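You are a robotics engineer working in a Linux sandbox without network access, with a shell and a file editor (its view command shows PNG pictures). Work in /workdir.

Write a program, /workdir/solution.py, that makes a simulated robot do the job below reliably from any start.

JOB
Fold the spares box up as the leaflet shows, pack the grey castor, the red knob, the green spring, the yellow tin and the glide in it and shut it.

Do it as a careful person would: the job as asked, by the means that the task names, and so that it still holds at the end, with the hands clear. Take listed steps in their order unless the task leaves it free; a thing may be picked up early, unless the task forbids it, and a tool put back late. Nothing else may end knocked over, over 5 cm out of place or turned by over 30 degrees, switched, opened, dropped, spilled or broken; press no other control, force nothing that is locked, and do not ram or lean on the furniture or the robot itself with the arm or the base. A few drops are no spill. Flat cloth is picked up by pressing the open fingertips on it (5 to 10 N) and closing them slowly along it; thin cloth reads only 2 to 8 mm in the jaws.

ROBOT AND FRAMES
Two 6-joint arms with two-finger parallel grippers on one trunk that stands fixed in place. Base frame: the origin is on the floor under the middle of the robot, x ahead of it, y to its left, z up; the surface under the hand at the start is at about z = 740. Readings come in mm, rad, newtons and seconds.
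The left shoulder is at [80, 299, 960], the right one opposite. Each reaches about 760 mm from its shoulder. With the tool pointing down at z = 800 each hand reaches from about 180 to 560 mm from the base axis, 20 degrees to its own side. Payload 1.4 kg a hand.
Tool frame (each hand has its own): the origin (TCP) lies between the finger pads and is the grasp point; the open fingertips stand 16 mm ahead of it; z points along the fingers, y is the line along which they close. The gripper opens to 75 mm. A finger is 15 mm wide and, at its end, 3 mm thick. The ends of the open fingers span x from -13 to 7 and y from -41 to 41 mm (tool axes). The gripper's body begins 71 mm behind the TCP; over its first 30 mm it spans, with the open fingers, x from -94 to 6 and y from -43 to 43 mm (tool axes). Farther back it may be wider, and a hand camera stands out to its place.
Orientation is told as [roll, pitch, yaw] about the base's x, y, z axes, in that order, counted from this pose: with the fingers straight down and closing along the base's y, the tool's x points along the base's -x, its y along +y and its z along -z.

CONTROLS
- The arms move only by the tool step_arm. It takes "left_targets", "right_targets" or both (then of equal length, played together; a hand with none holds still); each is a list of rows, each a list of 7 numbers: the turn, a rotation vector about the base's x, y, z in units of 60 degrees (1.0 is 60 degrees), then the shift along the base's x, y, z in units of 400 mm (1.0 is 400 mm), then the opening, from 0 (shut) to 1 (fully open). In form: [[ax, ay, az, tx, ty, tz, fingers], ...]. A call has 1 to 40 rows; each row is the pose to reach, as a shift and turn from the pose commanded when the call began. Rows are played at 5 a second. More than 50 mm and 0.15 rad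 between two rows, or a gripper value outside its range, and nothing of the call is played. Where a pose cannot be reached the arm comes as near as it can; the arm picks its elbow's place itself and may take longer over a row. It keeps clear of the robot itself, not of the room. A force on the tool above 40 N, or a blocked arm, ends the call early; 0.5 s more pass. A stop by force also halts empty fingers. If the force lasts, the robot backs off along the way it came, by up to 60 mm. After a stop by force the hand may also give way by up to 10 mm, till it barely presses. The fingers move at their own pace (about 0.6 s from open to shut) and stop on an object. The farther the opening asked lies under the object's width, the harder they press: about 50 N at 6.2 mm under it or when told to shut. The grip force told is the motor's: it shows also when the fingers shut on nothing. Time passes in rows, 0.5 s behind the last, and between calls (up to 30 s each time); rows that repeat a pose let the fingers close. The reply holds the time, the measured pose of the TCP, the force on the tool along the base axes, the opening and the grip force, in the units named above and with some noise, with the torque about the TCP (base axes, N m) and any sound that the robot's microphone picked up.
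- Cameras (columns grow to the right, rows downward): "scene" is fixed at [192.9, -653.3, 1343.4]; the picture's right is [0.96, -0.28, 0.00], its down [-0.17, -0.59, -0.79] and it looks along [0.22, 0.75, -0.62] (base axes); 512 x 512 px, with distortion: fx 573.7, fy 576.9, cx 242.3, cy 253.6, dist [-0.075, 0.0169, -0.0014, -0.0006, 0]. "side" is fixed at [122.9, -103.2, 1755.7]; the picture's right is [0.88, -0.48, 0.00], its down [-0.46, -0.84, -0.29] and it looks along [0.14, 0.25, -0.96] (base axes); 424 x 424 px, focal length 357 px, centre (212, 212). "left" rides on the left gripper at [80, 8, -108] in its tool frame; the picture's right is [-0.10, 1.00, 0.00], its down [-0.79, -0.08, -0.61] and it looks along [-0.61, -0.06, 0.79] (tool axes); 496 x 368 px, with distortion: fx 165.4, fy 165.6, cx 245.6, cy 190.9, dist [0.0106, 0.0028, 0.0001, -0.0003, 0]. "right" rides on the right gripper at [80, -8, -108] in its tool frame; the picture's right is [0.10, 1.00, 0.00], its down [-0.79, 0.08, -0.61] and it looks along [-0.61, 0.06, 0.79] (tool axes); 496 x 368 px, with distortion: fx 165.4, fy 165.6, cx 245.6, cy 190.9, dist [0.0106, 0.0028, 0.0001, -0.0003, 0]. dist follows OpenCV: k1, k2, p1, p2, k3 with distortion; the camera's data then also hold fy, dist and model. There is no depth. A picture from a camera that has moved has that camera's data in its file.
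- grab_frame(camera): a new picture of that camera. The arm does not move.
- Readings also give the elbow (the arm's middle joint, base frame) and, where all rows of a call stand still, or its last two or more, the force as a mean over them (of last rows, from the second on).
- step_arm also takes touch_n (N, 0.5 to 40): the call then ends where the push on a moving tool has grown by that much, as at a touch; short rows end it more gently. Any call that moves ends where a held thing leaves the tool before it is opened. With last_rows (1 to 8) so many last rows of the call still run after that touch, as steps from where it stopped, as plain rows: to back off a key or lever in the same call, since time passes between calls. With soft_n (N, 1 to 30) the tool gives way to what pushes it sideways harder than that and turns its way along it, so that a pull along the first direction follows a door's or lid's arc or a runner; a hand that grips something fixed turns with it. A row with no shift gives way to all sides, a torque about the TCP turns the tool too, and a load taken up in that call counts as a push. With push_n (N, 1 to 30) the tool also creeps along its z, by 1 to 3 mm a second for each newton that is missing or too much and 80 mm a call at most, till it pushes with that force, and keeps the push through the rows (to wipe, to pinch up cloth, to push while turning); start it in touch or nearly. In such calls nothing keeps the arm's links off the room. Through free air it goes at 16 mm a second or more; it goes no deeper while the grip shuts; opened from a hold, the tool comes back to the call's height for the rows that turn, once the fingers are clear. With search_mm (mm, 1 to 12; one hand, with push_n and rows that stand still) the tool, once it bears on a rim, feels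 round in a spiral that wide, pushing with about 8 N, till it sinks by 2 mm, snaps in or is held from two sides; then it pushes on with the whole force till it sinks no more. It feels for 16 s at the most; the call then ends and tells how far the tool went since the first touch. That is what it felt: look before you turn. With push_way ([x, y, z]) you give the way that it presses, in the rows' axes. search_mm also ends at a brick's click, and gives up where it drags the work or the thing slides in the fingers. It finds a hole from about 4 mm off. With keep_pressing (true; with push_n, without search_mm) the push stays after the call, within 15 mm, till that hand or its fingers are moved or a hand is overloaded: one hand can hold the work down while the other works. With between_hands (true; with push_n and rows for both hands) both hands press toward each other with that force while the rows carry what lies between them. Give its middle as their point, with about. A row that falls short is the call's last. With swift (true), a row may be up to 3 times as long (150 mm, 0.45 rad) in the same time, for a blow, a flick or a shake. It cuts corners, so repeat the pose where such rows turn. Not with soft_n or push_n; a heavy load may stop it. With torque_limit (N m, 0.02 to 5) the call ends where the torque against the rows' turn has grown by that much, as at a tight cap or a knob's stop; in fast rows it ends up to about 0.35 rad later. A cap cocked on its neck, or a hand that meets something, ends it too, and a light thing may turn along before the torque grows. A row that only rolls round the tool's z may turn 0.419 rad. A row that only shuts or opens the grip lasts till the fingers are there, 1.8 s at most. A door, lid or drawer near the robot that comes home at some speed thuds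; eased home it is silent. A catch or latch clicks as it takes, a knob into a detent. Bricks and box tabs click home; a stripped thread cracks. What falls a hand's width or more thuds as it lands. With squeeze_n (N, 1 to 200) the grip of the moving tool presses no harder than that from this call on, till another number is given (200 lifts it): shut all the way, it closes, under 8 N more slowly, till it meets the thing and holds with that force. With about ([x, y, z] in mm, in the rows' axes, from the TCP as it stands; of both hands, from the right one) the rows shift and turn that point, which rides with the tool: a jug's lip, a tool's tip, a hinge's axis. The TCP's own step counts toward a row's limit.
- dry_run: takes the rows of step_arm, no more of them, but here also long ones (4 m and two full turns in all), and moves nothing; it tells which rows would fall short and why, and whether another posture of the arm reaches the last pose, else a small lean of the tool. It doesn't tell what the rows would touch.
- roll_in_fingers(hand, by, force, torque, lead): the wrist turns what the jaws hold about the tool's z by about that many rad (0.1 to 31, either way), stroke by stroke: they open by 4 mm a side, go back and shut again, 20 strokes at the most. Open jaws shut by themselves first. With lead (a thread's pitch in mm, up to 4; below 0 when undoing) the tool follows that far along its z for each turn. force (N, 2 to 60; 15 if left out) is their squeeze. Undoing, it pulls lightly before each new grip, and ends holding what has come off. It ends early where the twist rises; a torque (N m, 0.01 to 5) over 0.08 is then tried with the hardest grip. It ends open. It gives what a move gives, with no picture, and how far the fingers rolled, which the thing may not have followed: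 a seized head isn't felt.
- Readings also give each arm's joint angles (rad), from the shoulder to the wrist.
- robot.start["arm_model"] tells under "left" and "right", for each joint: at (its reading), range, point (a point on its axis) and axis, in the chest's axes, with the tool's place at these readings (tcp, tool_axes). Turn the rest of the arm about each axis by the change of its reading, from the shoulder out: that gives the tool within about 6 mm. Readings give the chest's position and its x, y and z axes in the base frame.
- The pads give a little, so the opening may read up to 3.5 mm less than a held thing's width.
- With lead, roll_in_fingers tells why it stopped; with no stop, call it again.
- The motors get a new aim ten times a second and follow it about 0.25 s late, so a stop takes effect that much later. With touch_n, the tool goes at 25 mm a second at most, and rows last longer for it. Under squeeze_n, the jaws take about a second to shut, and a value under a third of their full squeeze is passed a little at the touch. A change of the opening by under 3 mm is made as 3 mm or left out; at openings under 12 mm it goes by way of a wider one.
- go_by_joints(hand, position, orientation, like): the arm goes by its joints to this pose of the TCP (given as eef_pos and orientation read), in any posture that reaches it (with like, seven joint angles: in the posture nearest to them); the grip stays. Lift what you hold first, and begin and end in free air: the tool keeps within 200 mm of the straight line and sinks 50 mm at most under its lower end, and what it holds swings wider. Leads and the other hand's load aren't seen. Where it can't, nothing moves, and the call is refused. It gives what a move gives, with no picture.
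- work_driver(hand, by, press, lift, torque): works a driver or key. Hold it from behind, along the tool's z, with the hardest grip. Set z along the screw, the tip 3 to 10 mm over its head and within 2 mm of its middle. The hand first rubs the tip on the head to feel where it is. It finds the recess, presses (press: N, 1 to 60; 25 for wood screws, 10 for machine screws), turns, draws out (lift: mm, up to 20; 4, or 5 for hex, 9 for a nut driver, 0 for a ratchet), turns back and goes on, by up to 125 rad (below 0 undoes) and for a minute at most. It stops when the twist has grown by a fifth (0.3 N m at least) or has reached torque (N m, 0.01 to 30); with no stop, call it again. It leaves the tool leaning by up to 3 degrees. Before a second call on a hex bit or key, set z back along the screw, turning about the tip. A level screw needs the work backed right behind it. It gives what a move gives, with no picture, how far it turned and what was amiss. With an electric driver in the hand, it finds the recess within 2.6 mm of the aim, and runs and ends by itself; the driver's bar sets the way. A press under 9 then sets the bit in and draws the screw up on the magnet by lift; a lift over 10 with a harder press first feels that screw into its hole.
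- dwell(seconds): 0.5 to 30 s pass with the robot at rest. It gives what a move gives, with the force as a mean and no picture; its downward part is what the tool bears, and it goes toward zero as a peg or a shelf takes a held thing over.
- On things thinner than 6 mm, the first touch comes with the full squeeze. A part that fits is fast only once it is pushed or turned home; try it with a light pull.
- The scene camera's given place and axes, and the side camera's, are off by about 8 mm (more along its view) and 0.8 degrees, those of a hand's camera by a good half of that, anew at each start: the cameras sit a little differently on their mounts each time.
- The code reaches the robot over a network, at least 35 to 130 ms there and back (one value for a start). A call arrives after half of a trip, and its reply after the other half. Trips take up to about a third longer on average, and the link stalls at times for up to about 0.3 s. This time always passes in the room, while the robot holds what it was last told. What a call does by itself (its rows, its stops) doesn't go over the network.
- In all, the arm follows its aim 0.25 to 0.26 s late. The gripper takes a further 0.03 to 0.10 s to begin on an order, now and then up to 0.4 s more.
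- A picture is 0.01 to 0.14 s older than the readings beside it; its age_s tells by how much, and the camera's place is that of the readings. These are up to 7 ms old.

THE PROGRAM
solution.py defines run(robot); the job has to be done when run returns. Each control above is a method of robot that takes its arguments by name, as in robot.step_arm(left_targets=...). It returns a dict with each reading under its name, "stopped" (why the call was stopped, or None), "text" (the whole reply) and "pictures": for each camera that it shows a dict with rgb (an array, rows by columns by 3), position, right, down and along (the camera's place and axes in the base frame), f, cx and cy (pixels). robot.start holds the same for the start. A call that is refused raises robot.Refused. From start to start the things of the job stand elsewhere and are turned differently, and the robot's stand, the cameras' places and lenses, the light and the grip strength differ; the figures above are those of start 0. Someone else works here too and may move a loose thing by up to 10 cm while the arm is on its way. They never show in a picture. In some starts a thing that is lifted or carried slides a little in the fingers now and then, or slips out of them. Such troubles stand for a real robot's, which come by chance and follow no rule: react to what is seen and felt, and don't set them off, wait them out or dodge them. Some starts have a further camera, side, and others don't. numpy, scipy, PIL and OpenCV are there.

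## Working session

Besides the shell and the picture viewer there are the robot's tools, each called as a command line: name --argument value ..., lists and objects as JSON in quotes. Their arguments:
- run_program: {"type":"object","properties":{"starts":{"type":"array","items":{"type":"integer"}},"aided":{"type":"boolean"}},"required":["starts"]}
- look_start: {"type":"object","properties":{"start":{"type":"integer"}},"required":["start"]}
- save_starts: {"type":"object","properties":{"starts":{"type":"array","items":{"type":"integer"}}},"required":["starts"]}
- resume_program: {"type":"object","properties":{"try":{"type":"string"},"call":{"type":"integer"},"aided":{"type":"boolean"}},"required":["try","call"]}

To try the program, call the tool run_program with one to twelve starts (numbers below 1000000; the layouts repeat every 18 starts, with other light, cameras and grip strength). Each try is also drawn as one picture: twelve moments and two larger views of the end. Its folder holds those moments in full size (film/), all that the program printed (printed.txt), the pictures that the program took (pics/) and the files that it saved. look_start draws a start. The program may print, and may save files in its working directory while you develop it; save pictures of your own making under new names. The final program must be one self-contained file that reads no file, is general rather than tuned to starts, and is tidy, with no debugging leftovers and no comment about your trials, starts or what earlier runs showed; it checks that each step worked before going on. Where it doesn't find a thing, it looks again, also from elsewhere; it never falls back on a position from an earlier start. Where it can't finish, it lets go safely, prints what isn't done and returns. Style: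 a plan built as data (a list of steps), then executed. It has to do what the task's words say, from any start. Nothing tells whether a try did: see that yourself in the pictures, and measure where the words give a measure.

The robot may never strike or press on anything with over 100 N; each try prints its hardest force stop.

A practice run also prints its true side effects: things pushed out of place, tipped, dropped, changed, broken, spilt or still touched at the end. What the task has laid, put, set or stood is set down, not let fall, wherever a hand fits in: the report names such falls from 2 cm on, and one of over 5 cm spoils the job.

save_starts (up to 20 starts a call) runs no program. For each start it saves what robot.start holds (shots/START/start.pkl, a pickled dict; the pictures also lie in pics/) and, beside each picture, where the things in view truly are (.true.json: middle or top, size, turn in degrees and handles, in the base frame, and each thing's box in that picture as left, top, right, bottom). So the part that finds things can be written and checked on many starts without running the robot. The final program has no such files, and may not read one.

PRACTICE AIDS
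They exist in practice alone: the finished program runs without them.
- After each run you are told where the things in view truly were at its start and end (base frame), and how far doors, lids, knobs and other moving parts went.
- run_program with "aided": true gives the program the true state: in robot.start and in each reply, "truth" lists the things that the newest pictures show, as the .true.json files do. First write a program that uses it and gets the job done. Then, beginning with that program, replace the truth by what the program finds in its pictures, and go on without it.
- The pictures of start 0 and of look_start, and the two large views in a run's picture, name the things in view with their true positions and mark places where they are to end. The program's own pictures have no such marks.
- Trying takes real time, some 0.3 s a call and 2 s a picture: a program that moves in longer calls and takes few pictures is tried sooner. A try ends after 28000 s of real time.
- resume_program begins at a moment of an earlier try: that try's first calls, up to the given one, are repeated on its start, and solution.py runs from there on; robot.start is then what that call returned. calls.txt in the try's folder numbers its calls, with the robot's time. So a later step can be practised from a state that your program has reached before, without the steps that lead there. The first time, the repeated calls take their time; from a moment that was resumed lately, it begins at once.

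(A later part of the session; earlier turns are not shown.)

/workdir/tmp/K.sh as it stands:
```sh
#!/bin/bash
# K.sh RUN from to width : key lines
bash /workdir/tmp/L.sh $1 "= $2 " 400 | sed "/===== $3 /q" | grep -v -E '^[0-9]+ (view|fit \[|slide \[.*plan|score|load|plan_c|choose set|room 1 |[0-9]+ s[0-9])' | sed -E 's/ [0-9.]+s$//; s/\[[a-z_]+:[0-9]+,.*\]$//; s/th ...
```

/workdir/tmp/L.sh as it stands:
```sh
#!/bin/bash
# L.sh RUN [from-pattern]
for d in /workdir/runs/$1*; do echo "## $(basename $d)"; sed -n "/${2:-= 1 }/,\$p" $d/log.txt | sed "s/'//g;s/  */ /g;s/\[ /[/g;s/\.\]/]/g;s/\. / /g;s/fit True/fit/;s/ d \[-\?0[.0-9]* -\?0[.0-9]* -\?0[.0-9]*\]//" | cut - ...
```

View /workdir/start0/pics/000_scene.png

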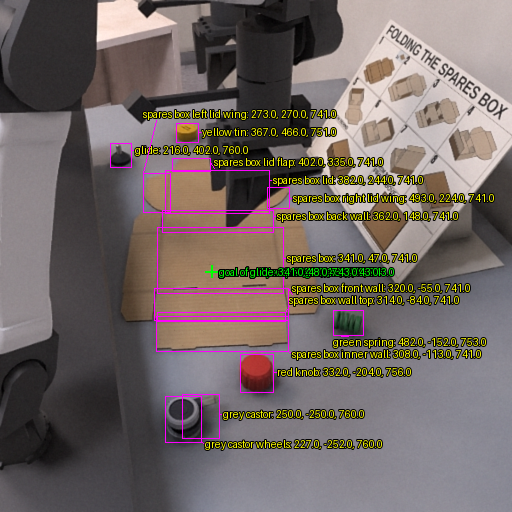

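```bash
cd /workdir && ls -d runs/062*; bash tmp/K.sh 062_start21 8 9 170 | head -90
```

```text
runs/062_start18
runs/062_start19
runs/062_start21
runs/062_start22
runs/062_start23
runs/062_start24
runs/062_start26
runs/062_start27
runs/062_start28
runs/062_start30
runs/062_start32
runs/062_start34
## 062_start21
336 ===== 8 raise the front and roll the inner wall in till its tabs click t=706
336 choose rolling_front 1.23 right [0 1 0] [0 55 45 0 -28]
339 hold [-5 61 9] plan [0 55 6] w0.0 [0 0 -11] F [1 -5 -18] 
346 *sunk [-3 -57 55] plan [0 -61 5] w36.0 [0 0 -8] F [2 -1 -29] 390 -38 11.0 front=90 inner=10 Lbe=88 Lfe=91 Lside=89 Rbe=93 Rfe=97 top=81
349 *sunk [-5 -58 52] plan [0 -61 5] w36.0 [0 0 -13] F [1 -2 -34] 390 -38 11.0 front=90 inner=9 Lbe=88 Lfe=90 Lside=89 Rbe=93 Rfe=97 top=81
350 !! stopped in row 3 (right hand): the arm was blocked (hand on something outside); the comman (right, array([1, 1, 4]), [0.49, 0.82, 0.0, 1.35, 1.06, 1.56, 0.27])
350 TROUBLE a move was cut short: stopped in row 3 (right hand): the arm was block 
362 fit False [359, 362] [0.41, 0.23]
362 B 386 -5 10.9 Lbe=93 Lfe=93 Lside=88 Rbe=91 Rfe=91 Rside=85 front=48 inner=15 top=39
364 T 379 -9 11.0 front=50 inner=3 Lbe=88 Lfe=89 Lside=88 Rfe=92 top=47
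364 choose rolling_front 1.03 right [0 1 0] [-25 15 45 0 -28]
364 route left None
368 hold [-27 21 8] plan [-25 15 6] w0.0 [0 0 -11] F [0 -7 -22] 
374 *sunk [-1 -60 4] plan [0 -61 5] w37.1 [0 0 -8] F [-3 0 -14] 379 -10 11.0 front=90 inner=50 Lbe=88 Lfe=90 Lside=90 Rbe=93 Rfe=92 top=98
377 *rolled [0 -74 3] plan [0 -74 7] w8.5 [0 0 0] F [-4 -1 -1] 379 -10 11.0 front=90 inner=110 Lbe=88 Lfe=90 Lside=90 Rbe=93 Rfe=90 top=70
385 B 386 -7 11.0 Lbe=93 Lfe=93 Lside=88 Rbe=93 Rfe=90 Rside=85 front=90 inner=90 top=90
387 T 379 -9 11.0 front=90 inner=108 Lbe=88 Lfe=90 Lside=90 Rbe=93 top=70
387 choose holding 0.0 right [0 -71 90 0 0] None
392 *pressed [1 -70 59] plan [0 -71 56] w0.0 [0 0 -19] F [3 -1 -28] 379 -9 11.0 front=90 inner=107 Lbe=88 Lside=90 Rbe=93 Rside=88 top=70
393 choose holding 0.0 right [-50 -71 90 0 0] None
398 *pressed [-47 -70 58] plan [-50 -71 56] w0.0 [0 0 -19] F [2 -1 -28] 379 -10 11.0 front=90 inner=107 Lbe=88 Lside=90 Rbe=93 Rside=88 top=70
399 choose holding 0.01 right [50 -71 -90 0 0] None
405 *pressed [50 -67 56] plan [50 -71 56] w0.0 [0 0 -19] F [3 2 -26] 379 -10 11.0 front=90 inner=107 Lbe=88 Lside=90 Rbe=93 Rfe=90 Rside=88 top=70
412 B 387 -7 11.0 Lbe=93 Lfe=93 Lside=88 Rbe=93 Rfe=90 Rside=85 front=89 inner=90 top=90
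414 T 379 -10 11.0 front=90 inner=107 Lbe=88 Lside=90 Rbe=93 top=70
414 choose holding 0.0 right [0 -71 90 0 0] None
420 *pressed [3 -70 60] plan [0 -71 56] w0.0 [0 0 -19] F [2 0 -26] 379 -10 11.0 front=90 inner=106 Lbe=88 Lside=90 Rbe=93 Rside=88 top=71
421 choose holding 0.0 right [-50 -71 90 0 0] None
426 *pressed [-47 -67 57] plan [-50 -71 56] w0.0 [0 0 -19] F [1 -4 -29] 379 -10 11.0 front=90 inner=107 Lbe=88 Lside=90 Rbe=93 Rside=88 top=70
427 choose holding 0.01 right [50 -71 -90 0 0] None
431 !! stopped in row 14 (right hand): the force on the tool passed its limit at 40 N (the readin (right, array([0, 0, 0]), [0.45, 0.83, 0.0, 1.36, 1.0, 1.55, 1.79])
431 TROUBLE a move was cut short: stopped in row 14 (right hand): the force on the 
443 B 386 -11 10.5 Lbe=93 Lfe=93 Lside=88 Rbe=94 Rfe=90 Rside=85 front=89 inner=90 top=90
445 T 379 -13 10.0 front=90 inner=107 Lbe=88 Lside=90 Rbe=93 top=70
445 choose holding 0.0 right [0 -71 90 0 0] None
450 *pressed [-2 -77 61] plan [0 -71 56] w0.0 [0 0 -19] F [1 0 -24] 379 -13 10.0 front=90 inner=106 Lbe=88 Lside=90 Rbe=93 Rside=88 top=71
451 choose holding 0.0 right [-50 -71 90 0 0] None
456 *pressed [-51 -76 61] plan [-50 -71 56] w0.0 [0 0 -19] F [0 0 -24] 379 -14 10.0 front=90 inner=106 Lbe=88 Lside=90 Rbe=93 Rside=88 top=71
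457 choose holding 0.01 right [50 -71 -90 0 0] None
463 *pressed [47 -73 61] plan [50 -71 56] w0.0 [0 0 -19] F [1 2 -24] 379 -14 10.0 front=90 inner=105 Lbe=88 Lside=90 Rbe=93 Rside=88 top=71
469 B 386 -11 10.7 Lbe=93 Lfe=93 Lside=88 Rbe=94 Rfe=90 Rside=85 front=89 inner=90 top=90
471 T 379 -13 10.0 front=90 inner=106 Lbe=88 Lside=90 Rbe=93 top=70
471 FAILED
471 ===== 9 fold the far wing up t=996
```

```bash
cd /workdir && for s in 18 19 22 23 24 26 27 28 30 32 34; do bash tmp/K.sh 062_start$s 8 9 150 | grep -E '##|sunk|rolled|pressed|click|=====|choose rolling' | head -14; done
```

```text
## 062_start18
## 062_start19
556 ===== 8 raise the front and roll the inner wall in till its tabs click t=1488
556 choose rolling_front 0.97 right [0 1 0] [0 15 0 0 -28]
566 *sunk [29 -32 42] plan [0 -61 5] w35.7 [0 0 -8] F [1 -1 -1] 371 7 13.0 Lbe=21 Lfe=27 Lside=89 Rbe=80 Rfe=91 Rside=92 top=9
569 *sunk [21 -38 29] plan [0 -61 5] w35.7 [0 0 -13] F [6 2 -2] 371 7 13.0 Lbe=21 Lfe=27 Lside=89 Rbe=80 Rfe=91 Rside=92 top=9
572 *sunk [15 -41 16] plan [0 -61 5] w35.7 [0 0 -18] F [0 -1 -1] 371 7 13.0 Lbe=21 Lfe=27 Lside=89 Rbe=79 Rfe=91 Rside=92 top=9
575 *rolled [41 -42 60] plan [0 -75 7] w0.0 [0 0 0] F [-4 -1 1] 371 7 13.0 inner=2 Lbe=21 Lside=89 Rbe=79 Rfe=91 Rside=92 top=9
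599 choose rolling_front 0.97 right [0 1 0] [0 15 0 0 -28]
609 *sunk [-3 -60 5] plan [0 -61 5] w36.0 [0 0 -8] F [-2 0 -11] 370 5 13.0 front=90 inner=51 Lbe=21 Lfe=90 Lside=90 Rbe=63 Rfe=91 top=98
612 *rolled [-3 -74 4] plan [0 -74 7] w8.4 [0 0 0] F [-1 -1 1] 370 5 13.0 front=90 inner=110 Lbe=21 Lfe=90 Lside=90 Rbe=63 Rfe=90 top=70
626 !! None [heard: click, click]
628 *pressed [-5 -72 58] plan [0 -71 56] w0.0 [0 0 -19] F [0 -1 -25] 370 5 13.0 front=90 inner=88 Lbe=21 Lside=90 Rbe=75 Rside=91 top=91
636 ===== 9 fold the far wing up t=1665
## 062_start22
436 ===== 8 raise the front and roll the inner wall in till its tabs click t=970
436 choose rolling_front 1.07 right [0 1 0] [0 35 0 20 -28]
446 *sunk [-11 -53 55] plan [0 -61 5] w36.0 [0 0 -8] F [0 1 -30] 366 7 -5.0 front=90 inner=3 Lbe=88 Lfe=91 Lside=89 Rbe=89 Rfe=99 top=85
449 *sunk [-11 -54 53] plan [0 -61 5] w36.0 [0 0 -13] F [-1 0 -34] 366 7 -5.0 front=90 inner=3 Lbe=88 Lfe=91 Lside=89 Rbe=89 Rfe=99 top=91
464 choose rolling_front 0.89 right [0 1 0] [0 15 0 20 -28]
481 choose rolling_front 0.88 right [0 1 0] [0 15 0 20 -28]
503 choose rolling_front 1.04 right [0 1 0] [0 15 0 20 -28]
523 choose rolling_front 1.03 right [0 1 0] [0 15 0 20 -28]
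543 ===== 9 fold the far wing up t=1218
## 062_start23
## 062_start24
388 ===== 8 raise the front and roll the inner wall in till its tabs click t=820
388 choose rolling_front 1.21 right [0 1 0] [-25 35 0 0 -28]
398 *sunk [-15 -60 4] plan [0 -61 5] w38.3 [0 0 -8] F [0 -2 -10] 409 -39 7.0 front=88 inner=52 Lbe=89 Lfe=90 Lside=90 Rbe=92 Rfe=90 Rside=90 top=93
401 *rolled [-15 -74 4] plan [0 -74 7] w8.4 [0 0 0] F [-4 -1 2] 409 -39 7.0 front=90 inner=110 Lbe=89 Lfe=90 Lside=88 Rbe=92 Rfe=90 Rside=88 top=70
411 choose rolling_front 1.22 right [0 1 0] [-25 35 0 0 -28]
421 *sunk [-10 -60 49] plan [0 -61 5] w40.0 [0 0 -8] F [2 1 -28] 410 -40 7.0 front=86 inner=93 Lbe=89 Lfe=89 Lside=85 Rbe=92 Rfe=121 top=17
424 *sunk [-14 -61 45] plan [0 -61 5] w40.0 [0 0 -13] F [0 2 -33] 410 -40 7.0 front=86 inner=93 Lbe=89 Lfe=89 Lside=85 Rbe=92 Rfe=121 top=18
439 choose rolling_front 1.23 right [0 1 0] [-25 35 0 0 -28]
448 *sunk [0 -62 48] plan [0 -61 5] w37.0 [0 0 -8] F [3 5 -32] 405 -39 6.0 front=91 inner=59 Lbe=88 Lfe=127 Lside=90 Rbe=92 Rfe=94 Rside=84 top=44
451 *sunk [-2 -62 47] plan [0 -61 5] w37.0 [0 0 -13] F [0 4 -35] 405 -39 6.0 front=91 inner=59 Lbe=88 Lfe=127 Lside=90 Rbe=92 Rfe=99 Rside=84 top=44
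466 choose rolling_front 1.23 right [0 1 0] [-25 35 0 0 -28]
475 *sunk [3 -60 45] plan [0 -61 5] w40.3 [0 0 -8] F [1 3 -30] 400 -37 5.0 front=87 inner=92 Lbe=88 Lfe=89 Lside=85 Rbe=92 Rfe=125 Rside=92 top=17
478 *sunk [1 -60 45] plan [0 -61 5] w40.0 [0 0 -13] F [0 1 -36] 400 -37 5.0 front=87 inner=93 Lbe=88 Lfe=89 Lside=85 Rbe=92 Rfe=124 Rside=92 top=17
## 062_start26
## 062_start27
## 062_start28
## 062_start30
608 ===== 8 raise the front and roll the inner wall in till its tabs click t=1318
608 choose rolling_front 1.14 right [0 1 0] [-25 15 45 0 -28]
618 *sunk [1 -55 48] plan [0 -61 5] w40.1 [0 0 -8] F [1 2 -29] 419 -5 -9.0 front=90 inner=22 Lbe=89 Lfe=90 Lside=89 Rbe=88 Rfe=109 Rside=92 top=81
633 choose rolling_front 1.49 right [0 1 0] [-25 55 45 -20 -28]
643 *sunk [2 -73 7] plan [0 -61 5] w36.5 [0 0 -8] F [1 0 -15] 367 -125 -16.0 inner=45 Lbe=88 Lfe=100 Lside=89 Rbe=86 Rfe=88 top=137
646 *rolled [2 -76 8] plan [0 -75 7] w0.0 [0 0 0] F [-4 -2 -3] 367 -125 -16.0 inner=42 Lbe=88 Lfe=102 Lside=88 Rbe=86 Rfe=82 top=139
705 ===== 9 fold the far wing up t=1526
## 062_start32
## 062_start34
```

```bash
cd /workdir && for s in 18 23 26 27; do bash tmp/L.sh 062_start$s '= 1 ' 150 | grep -v -E 'view|fit|room|route' | sed -n 1,46p | sed -E 's/ plan \[[^]]*\]//; s/ w0.0//'; done | cut -c1-130
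```

```text
## 062_start18
24 ===== 1 fold the far side wall up t=46 real=88
24 choose cracking 0.08 left [0 1 0 47] None 0.2s
28 touch [80 0 6] w74.7 [0 0 -8] F [-3 2 -10] 
29 gripped [83 -1 7] w69.8 [-4 0 -19] F [-2 0 -21] 
30 !! stopped in row 10 (left hand): the arm was blocked (hand on something outside); the comman (left, array([1, -1, -2]), [0.89,
30 TROUBLE a move was cut short: stopped in row 10 (left hand): the arm was block [stand_up:46, crack:76, play:92]
42 B 331 49 -13.0 Rside=27
44 T 334 49 -12.0 Rside~=28
44 choose folding_over 0.97 right [0 30 0 20] [5 0 90 20 -28] 0.8s
47 hold [1 -6 10] [0 0 -11] F [5 -5 -17] 
50 TROUBLE the box is not where it was [stand_up:48, fold_over:156, begin:87, look:124]
63 B 332 41 -14.2 Rside=11
65 T 340 39 -12.0 Rside=27
65 choose folding_over 0.94 right [0 0 0 20] [5 0 45 20 -28] 0.8s
67 TROUBLE the box is not where it was [stand_up:48, fold_over:156, begin:75, look:124]
79 B 336 39 -13.0 Rbe=-3 Rside=30
81 T 340 39 -12.0 Rside~=26
81 choose folding_over 0.92 right [0 0 0 20] [5 0 45 20 -28] 0.8s
84 hold [-1 -4 7] [0 0 -11] F [4 -6 -20] 
88 29 s1.0 [151 -0 12] [153 -2 7] [0 0 0] F [-7 -2 2] 
89 33 s1.0 [149 -0 16] [148 -2 16] [-4 0 1] F [-10 -2 2] 
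90 44 s1.2 [143 -0 24] [142 -2 23] [-5 0 1] F [-9 -2 -1] 
91 63 s1.2 [129 -0 34] [128 -2 32] [-7 0 1] F [-10 -2 -2] 
92 87 s1.0 [108 -0 41] [107 3 32] [-7 0 1] F [-10 -5 2] 
93 121 s0.7 [82 -0 39] [85 7 31] [-7 0 -1] F [-8 -3 0] 
94 131 s0.4 [75 -0 35] [80 11 28] [-5 0 -4] F [-8 -3 -2] 
95 129 s0.4 [77 -0 36] [85 14 23] [-5 0 -6] F [-9 -3 -6] 
96 128 s0.7 [77 -0 36] [87 17 20] [-7 0 -10] F [-7 3 -10] 
97 120 s1.0 [83 -0 39] [92 21 16] [-8 0 -10] F [-5 3 -10] 
98 118 s1.3 [84 -0 39] [92 22 17] [-9 0 -8] F [-5 2 -8] 
100 *driven [92 22 17] [-9 0 -8] F [-5 2 -8] 343 33 -12.0 Rbe=-8 Rfe=-8 Rside=138
100 drive 29 -> 118 of 152 13 calls
109 B 339 31 -12.9 Rbe=-2 Rside=81
111 T 342 31 -12.0 Rbe=-1 Rfe=-1 Rside=79
111 choose folding_over 0.92 right [0 0 0 20] [5 0 45 20 -28] 0.9s
114 hold [-4 -3 7] [0 0 -11] F [5 -6 -21] 
118 82 s1.0 [113 0 40] [112 -1 34] [0 0 0] F [-5 -3 2] 
119 108 s1.0 [92 0 41] [93 1 34] [-3 0 0] F [-6 -3 1] 
120 132 s0.7 [75 0 35] [78 5 30] [-5 0 -3] F [-6 -1 -2] 
121 131 s0.4 [76 0 35] [85 11 22] [-4 0 -6] F [-11 -4 -3] 
122 129 s0.7 [77 0 36] [87 16 19] [-7 0 -10] F [-8 1 -9] 
123 121 s1.0 [83 0 39] [92 21 15] [-8 0 -10] F [-5 1 -9] 
124 122 s1.3 [82 0 39] [92 22 15] [-9 0 -8] F [-4 3 -9] 
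126 *driven [92 22 15] [-9 0 -8] F [-4 3 -9] 343 28 -12.0 Rbe=-6 Rfe=-6 Rside=137
126 drive 81 -> 122 of 159 9 calls
## 062_start23
67 ===== 1 fold the far side wall up t=141 real=220
67 choose cracking 0.21 right [0 -1 0 47] None 0.1s
71 touch [79 -1 5] w74.8 [0 0 -8] F [1 0 -10] 
72 gripped [80 0 5] w70.6 [-4 0 -19] F [-5 -4 -20] 
73 tipped [77 0 0] w47.3 [-8 0 -18] F [-3 0 -16] 
80 B 330 -20 -24.6 Rbe=-2 Rside=20
82 T 323 -19 -24.0
82 choose folding_over 1.12 right [30.6 0 0 0 ] [5 30 45 20 -28] 0.7s
85 hold [-3 31 7] [0 0 -11] F [4 -5 -18] 
89 21 s1.0 [154 31 0] [154 31 1] [-1 0 0] F [-5 -4 1] 
90 36 s1.0 [147 31 11] [148 31 12] [-5 0 1] F [-12 -8 3] 
91 50 s1.0 [139 31 21] [140 31 22] [-7 0 1] F [-3 5 -1] 
92 60 s1.0 [131 31 27] [133 31 28] [-6 0 1] F [-10 -3 -1] 
94 *driven [133 31 28] [-6 0 1] F [-10 -3 -1] 323 -20 -24.0 Rside=58
94 drive 21 -> 60 of 61 6 calls
95 26 s1.0 [152 31 10] [150 29 8] [-1 0 0] F [1 3 1] 
96 44 s1.0 [143 31 24] [141 29 22] [-6 0 1] F [-8 -2 -1] 
97 60 s0.9 [131 31 33] [130 29 31] [-6 0 1] F [-10 -5 0] 
98 79 s0.8 [115 31 40] [114 29 37] [-6 0 1] F [-7 -3 -1] 
99 99 s0.7 [98 31 41] [98 34 34] [-7 0 0] F [-8 -4 0] 
100 116 s0.5 [86 31 40] [87 35 33] [-5 0 -2] F [-7 -5 -1] 
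101 131 s0.4 [75 31 35] [79 33 29] [-4 0 -3] F [-5 0 -3] 
102 135 s0.4 [73 31 33] [77 34 28] [-4 0 -6] F [-7 -3 -7] 
103 139 s0.6 [70 31 31] [75 34 26] [-6 0 -9] F [-9 -2 -12] 
104 142 s0.8 [69 31 29] [74 34 24] [-7 0 -13] F [-6 4 -16] 
105 144 s1.0 [68 31 28] [73 34 23] [-9 0 -16] F [-7 2 -19] 
106 151 s1.3 [64 31 24] [71 34 19] [-9 0 -16] F [-6 2 -17] 
108 *driven [71 34 19] [-9 0 -16] F [-6 2 -17] 323 -20 -24.0 Rbe=-69 Rfe=-69 Rside=159
108 drive 26 -> 151 of 152 14 calls
116 B 331 -21 -24.6 Rbe=-34 Rfe=-33 Rside=87
118 T 323 -20 -24.0 Rbe=-34 Rside=86
118 ===== 2 fold the near side wall up t=252 real=384
118 aside green spring
118 plan_carry green spring right [0 5] 38 0.1s
120 score 0.84
120 sight green spring 0.0 [497 -114]/50 true [491 -110 753]/232 tilt 90
122 score 0.85
122 sight green spring 0.0 [497 -114]/50 true [491 -110 753]/232 tilt 90
124 load 27.4
125 load 27.4
125 choose setting 1.66 right [0 5 48] None 0.0s
126 load 27.4
128 load 27.4
130 score 0.84
130 sight green spring 5.2 [555 -265]/-90 true [549 -262 753]/90 tilt 90
## 062_start26
24 ===== 1 fold the far side wall up t=46 real=83
24 choose cracking 1.44 right [-61.3 -1 16 47 ] None 0.1s
28 touch [80 -61 7] w74.7 [0 0 -8] F [0 0 -12] 
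29 gripped [83 -61 6] w66.7 [-4 0 -19] F [-4 0 -22] 
30 !! stopped in row 10 (right hand): the arm was blocked (hand on something outside); the comma (right, array([-1, -1, 2]), [0.56
30 TROUBLE a move was cut short: stopped in row 10 (right hand): the arm was bloc [stand_up:46, crack:76, play:92]
42 B 436 -41 -14.5 Rside=26
44 T 440 -46 -15.0 Rside=24
44 choose folding_over 2.08 right [-30.6 -60 0 20 ] [-55 -30 -45 20 0] 0.4s
48 hold [-62 -29 5] [0 0 -11] F [4 -1 -14] 
52 26 s1.0 [152 -31 9] [154 -30 4] [-1 0 0] F [-2 1 2] 
53 29 s1.0 [151 -31 12] [150 -31 12] [-5 0 0] F [1 4 -2] 
54 36 s1.2 [147 -31 17] [147 -30 17] [-6 0 1] F [-10 2 -1] 
55 47 s1.3 [141 -31 25] [140 -30 25] [-8 0 1] F [-9 2 -1] 
56 59 s1.3 [132 -31 32] [131 -30 31] [-9 0 1] F [-12 1 -2] 
57 81 s1.3 [113 -31 40] [113 -29 37] [-9 0 1] F [-8 2 -3] 
58 130 s1.0 [75 -31 35] [81 -24 25] [-10 0 -1] F [-3 4 -3] 
59 134 s0.7 [73 -31 33] [81 -20 22] [-7 0 -9] F [-10 2 -9] 
60 134 s0.9 [73 -31 33] [84 -17 19] [-6 0 -10] F [-2 4 -13] 
61 130 s1.2 [75 -31 35] [87 -14 16] [-6 0 -10] F [-3 4 -12] 
62 127 s1.5 [77 -31 36] [90 -11 15] [-7 0 -9] F [-4 4 -12] 
63 122 s1.8 [81 -31 38] [92 -9 13] [-8 0 -9] F [-3 4 -12] 
65 *driven [92 -9 13] [-8 0 -9] F [-3 4 -12] 440 -45 -15.0 Rbe=-7 Rfe=-7 Rside=137
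65 drive 26 -> 122 of 153 14 calls
73 B 436 -42 -14.2 Rside=81
75 T 440 -45 -15.0 Rfe=-1 Rside=79
75 choose folding_over 1.61 right [0 -60 0 20] [-25 30 45 0 -28] 0.5s
78 hold [-29 29 7] [0 0 -11] F [1 -3 -13] 
83 82 s1.0 [112 0 40] [111 1 32] [0 0 0] F [-5 -1 1] 
84 108 s1.0 [91 0 41] [93 2 29] [-3 0 0] F [0 1 -1] 
85 130 s0.7 [75 0 35] [82 3 24] [-5 0 -3] F [-9 0 -2] 
86 131 s0.4 [74 0 34] [84 6 20] [-4 0 -6] F [-9 1 -5] 
87 130 s0.7 [75 0 35] [86 8 19] [-6 0 -9] F [-7 3 -11] 
88 127 s1.0 [77 0 36] [89 11 16] [-7 0 -9] F [-3 4 -11] 
89 124 s1.3 [79 0 37] [90 13 15] [-7 0 -9] F [-1 5 -12] 
91 *driven [90 13 15] [-7 0 -9] F [-1 5 -12] 440 -45 -15.0 Rbe=-6 Rfe=-6 Rside=137
91 drive 81 -> 124 of 160 9 calls
99 B 434 -42 -14.4 Rside=82
101 T 439 -46 -15.0 Rbe=-1 Rfe=-1 Rside=80
101 choose folding_over 1.62 right [0 -60 0 20] [-25 30 45 0 -28] 0.4s
104 hold [-29 29 7] [0 0 -11] F [0 -1 -14] 
109 83 s1.0 [112 0 40] [110 1 32] [0 0 0] F [-6 -4 1] 
110 108 s1.0 [91 -0 41] [93 2 29] [-3 0 0] F [-7 -1 0] 
111 131 s0.7 [74 0 34] [82 2 24] [-5 0 -3] F [-8 0 -2] 
112 133 s0.4 [73 0 33] [82 5 21] [-4 0 -6] F [-5 3 -6] 
## 062_start27
24 ===== 1 fold the far side wall up t=46 real=90
24 choose cracking 0.16 right [0 -1 0 47] None 0.2s
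28 touch [80 0 6] w74.7 [0 0 -8] F [4 1 -10] 
29 gripped [82 0 6] w68.2 [-4 0 -19] F [-3 -1 -20] 
30 !! stopped in row 10 (right hand): the arm was blocked (hand on something outside); the comma (right, array([-1, 0, 2]), [0.55,
30 TROUBLE a move was cut short: stopped in row 10 (right hand): the arm was bloc [stand_up:46, crack:76, play:92]
43 B 370 -170 3.8 Rside=21
45 T 374 -168 4.0
45 choose folding_over 2.55 right [30.6 60 0 20 ] [-25 62 -135 20 0] 0.9s
48 hold [-28 66 6] [0 0 -11] F [4 -4 -14] 
52 25 s1.0 [152 31 3] [155 35 3] [-1 0 0] F [-7 -1 -4] 
53 30 s1.0 [150 31 7] [153 36 8] [-6 0 1] F [-12 0 0] 
54 34 s1.2 [148 31 10] [152 37 12] [-8 0 1] F [-10 1 -1] 
55 38 s1.4 [146 31 13] [150 37 16] [-10 0 1] F [-11 1 -3] 
56 43 s1.6 [144 31 17] [147 36 20] [-11 0 1] F [-12 1 -2] 
57 48 s1.7 [140 31 20] [144 37 24] [-12 0 1] F [-11 1 -4] 
58 52 s1.9 [138 31 23] [141 37 27] [-13 0 1] F [-12 2 -4] 
59 55 s2.1 [135 31 24] [139 37 29] [-14 0 1] F [-13 2 -4] 
60 55 s2.2 [135 31 24] [139 36 29] [-15 0 1] F [-11 2 -5] 
61 55 s2.2 [135 31 24] [139 36 29] [-15 0 1] F [-11 3 -4] 
62 55 s2.2 [135 31 24] [139 36 29] [-15 0 1] F [-11 3 -4] 
65 *driven [138 37 30] [-15 0 1] F [-12 2 -6] 375 -168 4.0 Rside=54
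65 drive 21 -> 55 of 62 14 calls
66 23 s1.0 [153 31 7] [154 32 4] [-1 0 0] F [-5 0 0] 
67 28 s1.0 [151 31 11] [151 32 11] [-6 0 1] F [-10 0 -1] 
68 35 s1.2 [148 31 17] [148 32 17] [-8 0 1] F [-12 1 -1] 
69 42 s1.2 [144 31 22] [145 32 22] [-9 0 1] F [-13 0 -2] 
70 50 s1.3 [139 31 27] [139 32 28] [-9 0 1] F [-14 0 -4] 
71 62 s1.4 [130 31 34] [129 32 33] [-9 0 1] F [-4 2 -4] 
72 93 s1.4 [102 31 41] [101 32 35] [-9 0 1] F [-7 1 -2] 
73 126 s1.1 [79 31 37] [84 35 27] [-11 0 -3] F [-9 0 -4] 
74 124 s0.8 [80 31 38] [89 37 19] [-8 0 -9] F [-8 1 -11] 
75 110 s1.1 [90 31 41] [95 39 15] [-9 0 -9] F [-6 1 -12] 
76 105 s1.4 [93 31 41] [96 38 14] [-11 0 -7] F [-5 0 -9] 
77 104 s1.7 [94 31 41] [96 38 14] [-11 0 -6] F [-6 1 -10] 
79 *driven [96 38 14] [-11 0 -6] F [-6 1 -10] 375 -168 4.0 Rbe=-3 Rfe=-4 Rside=136
79 drive 23 -> 104 of 152 14 calls
87 B 370 -168 3.8 Rside=78
89 T 375 -167 4.0 Lside~=2 Rbe=-1 Rfe=-1 Rside=77
89 choose folding_over 1.56 right [30.6 -60 0 0 ] [-25 62 -90 20 0] 0.9s
93 hold [-29 65 5] [0 0 -11] F [2 0 -14] 
97 79 s1.0 [115 31 39] [113 34 31] [0 0 0] F [-6 -1 2] 
98 104 s1.0 [94 31 41] [95 34 30] [-3 0 0] F [2 1 -1] 
99 127 s0.7 [77 31 36] [84 34 24] [-5 0 -2] F [-10 0 0] 
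100 129 s0.4 [76 31 35] [84 34 23] [-4 0 -5] F [-8 1 -5] 
```

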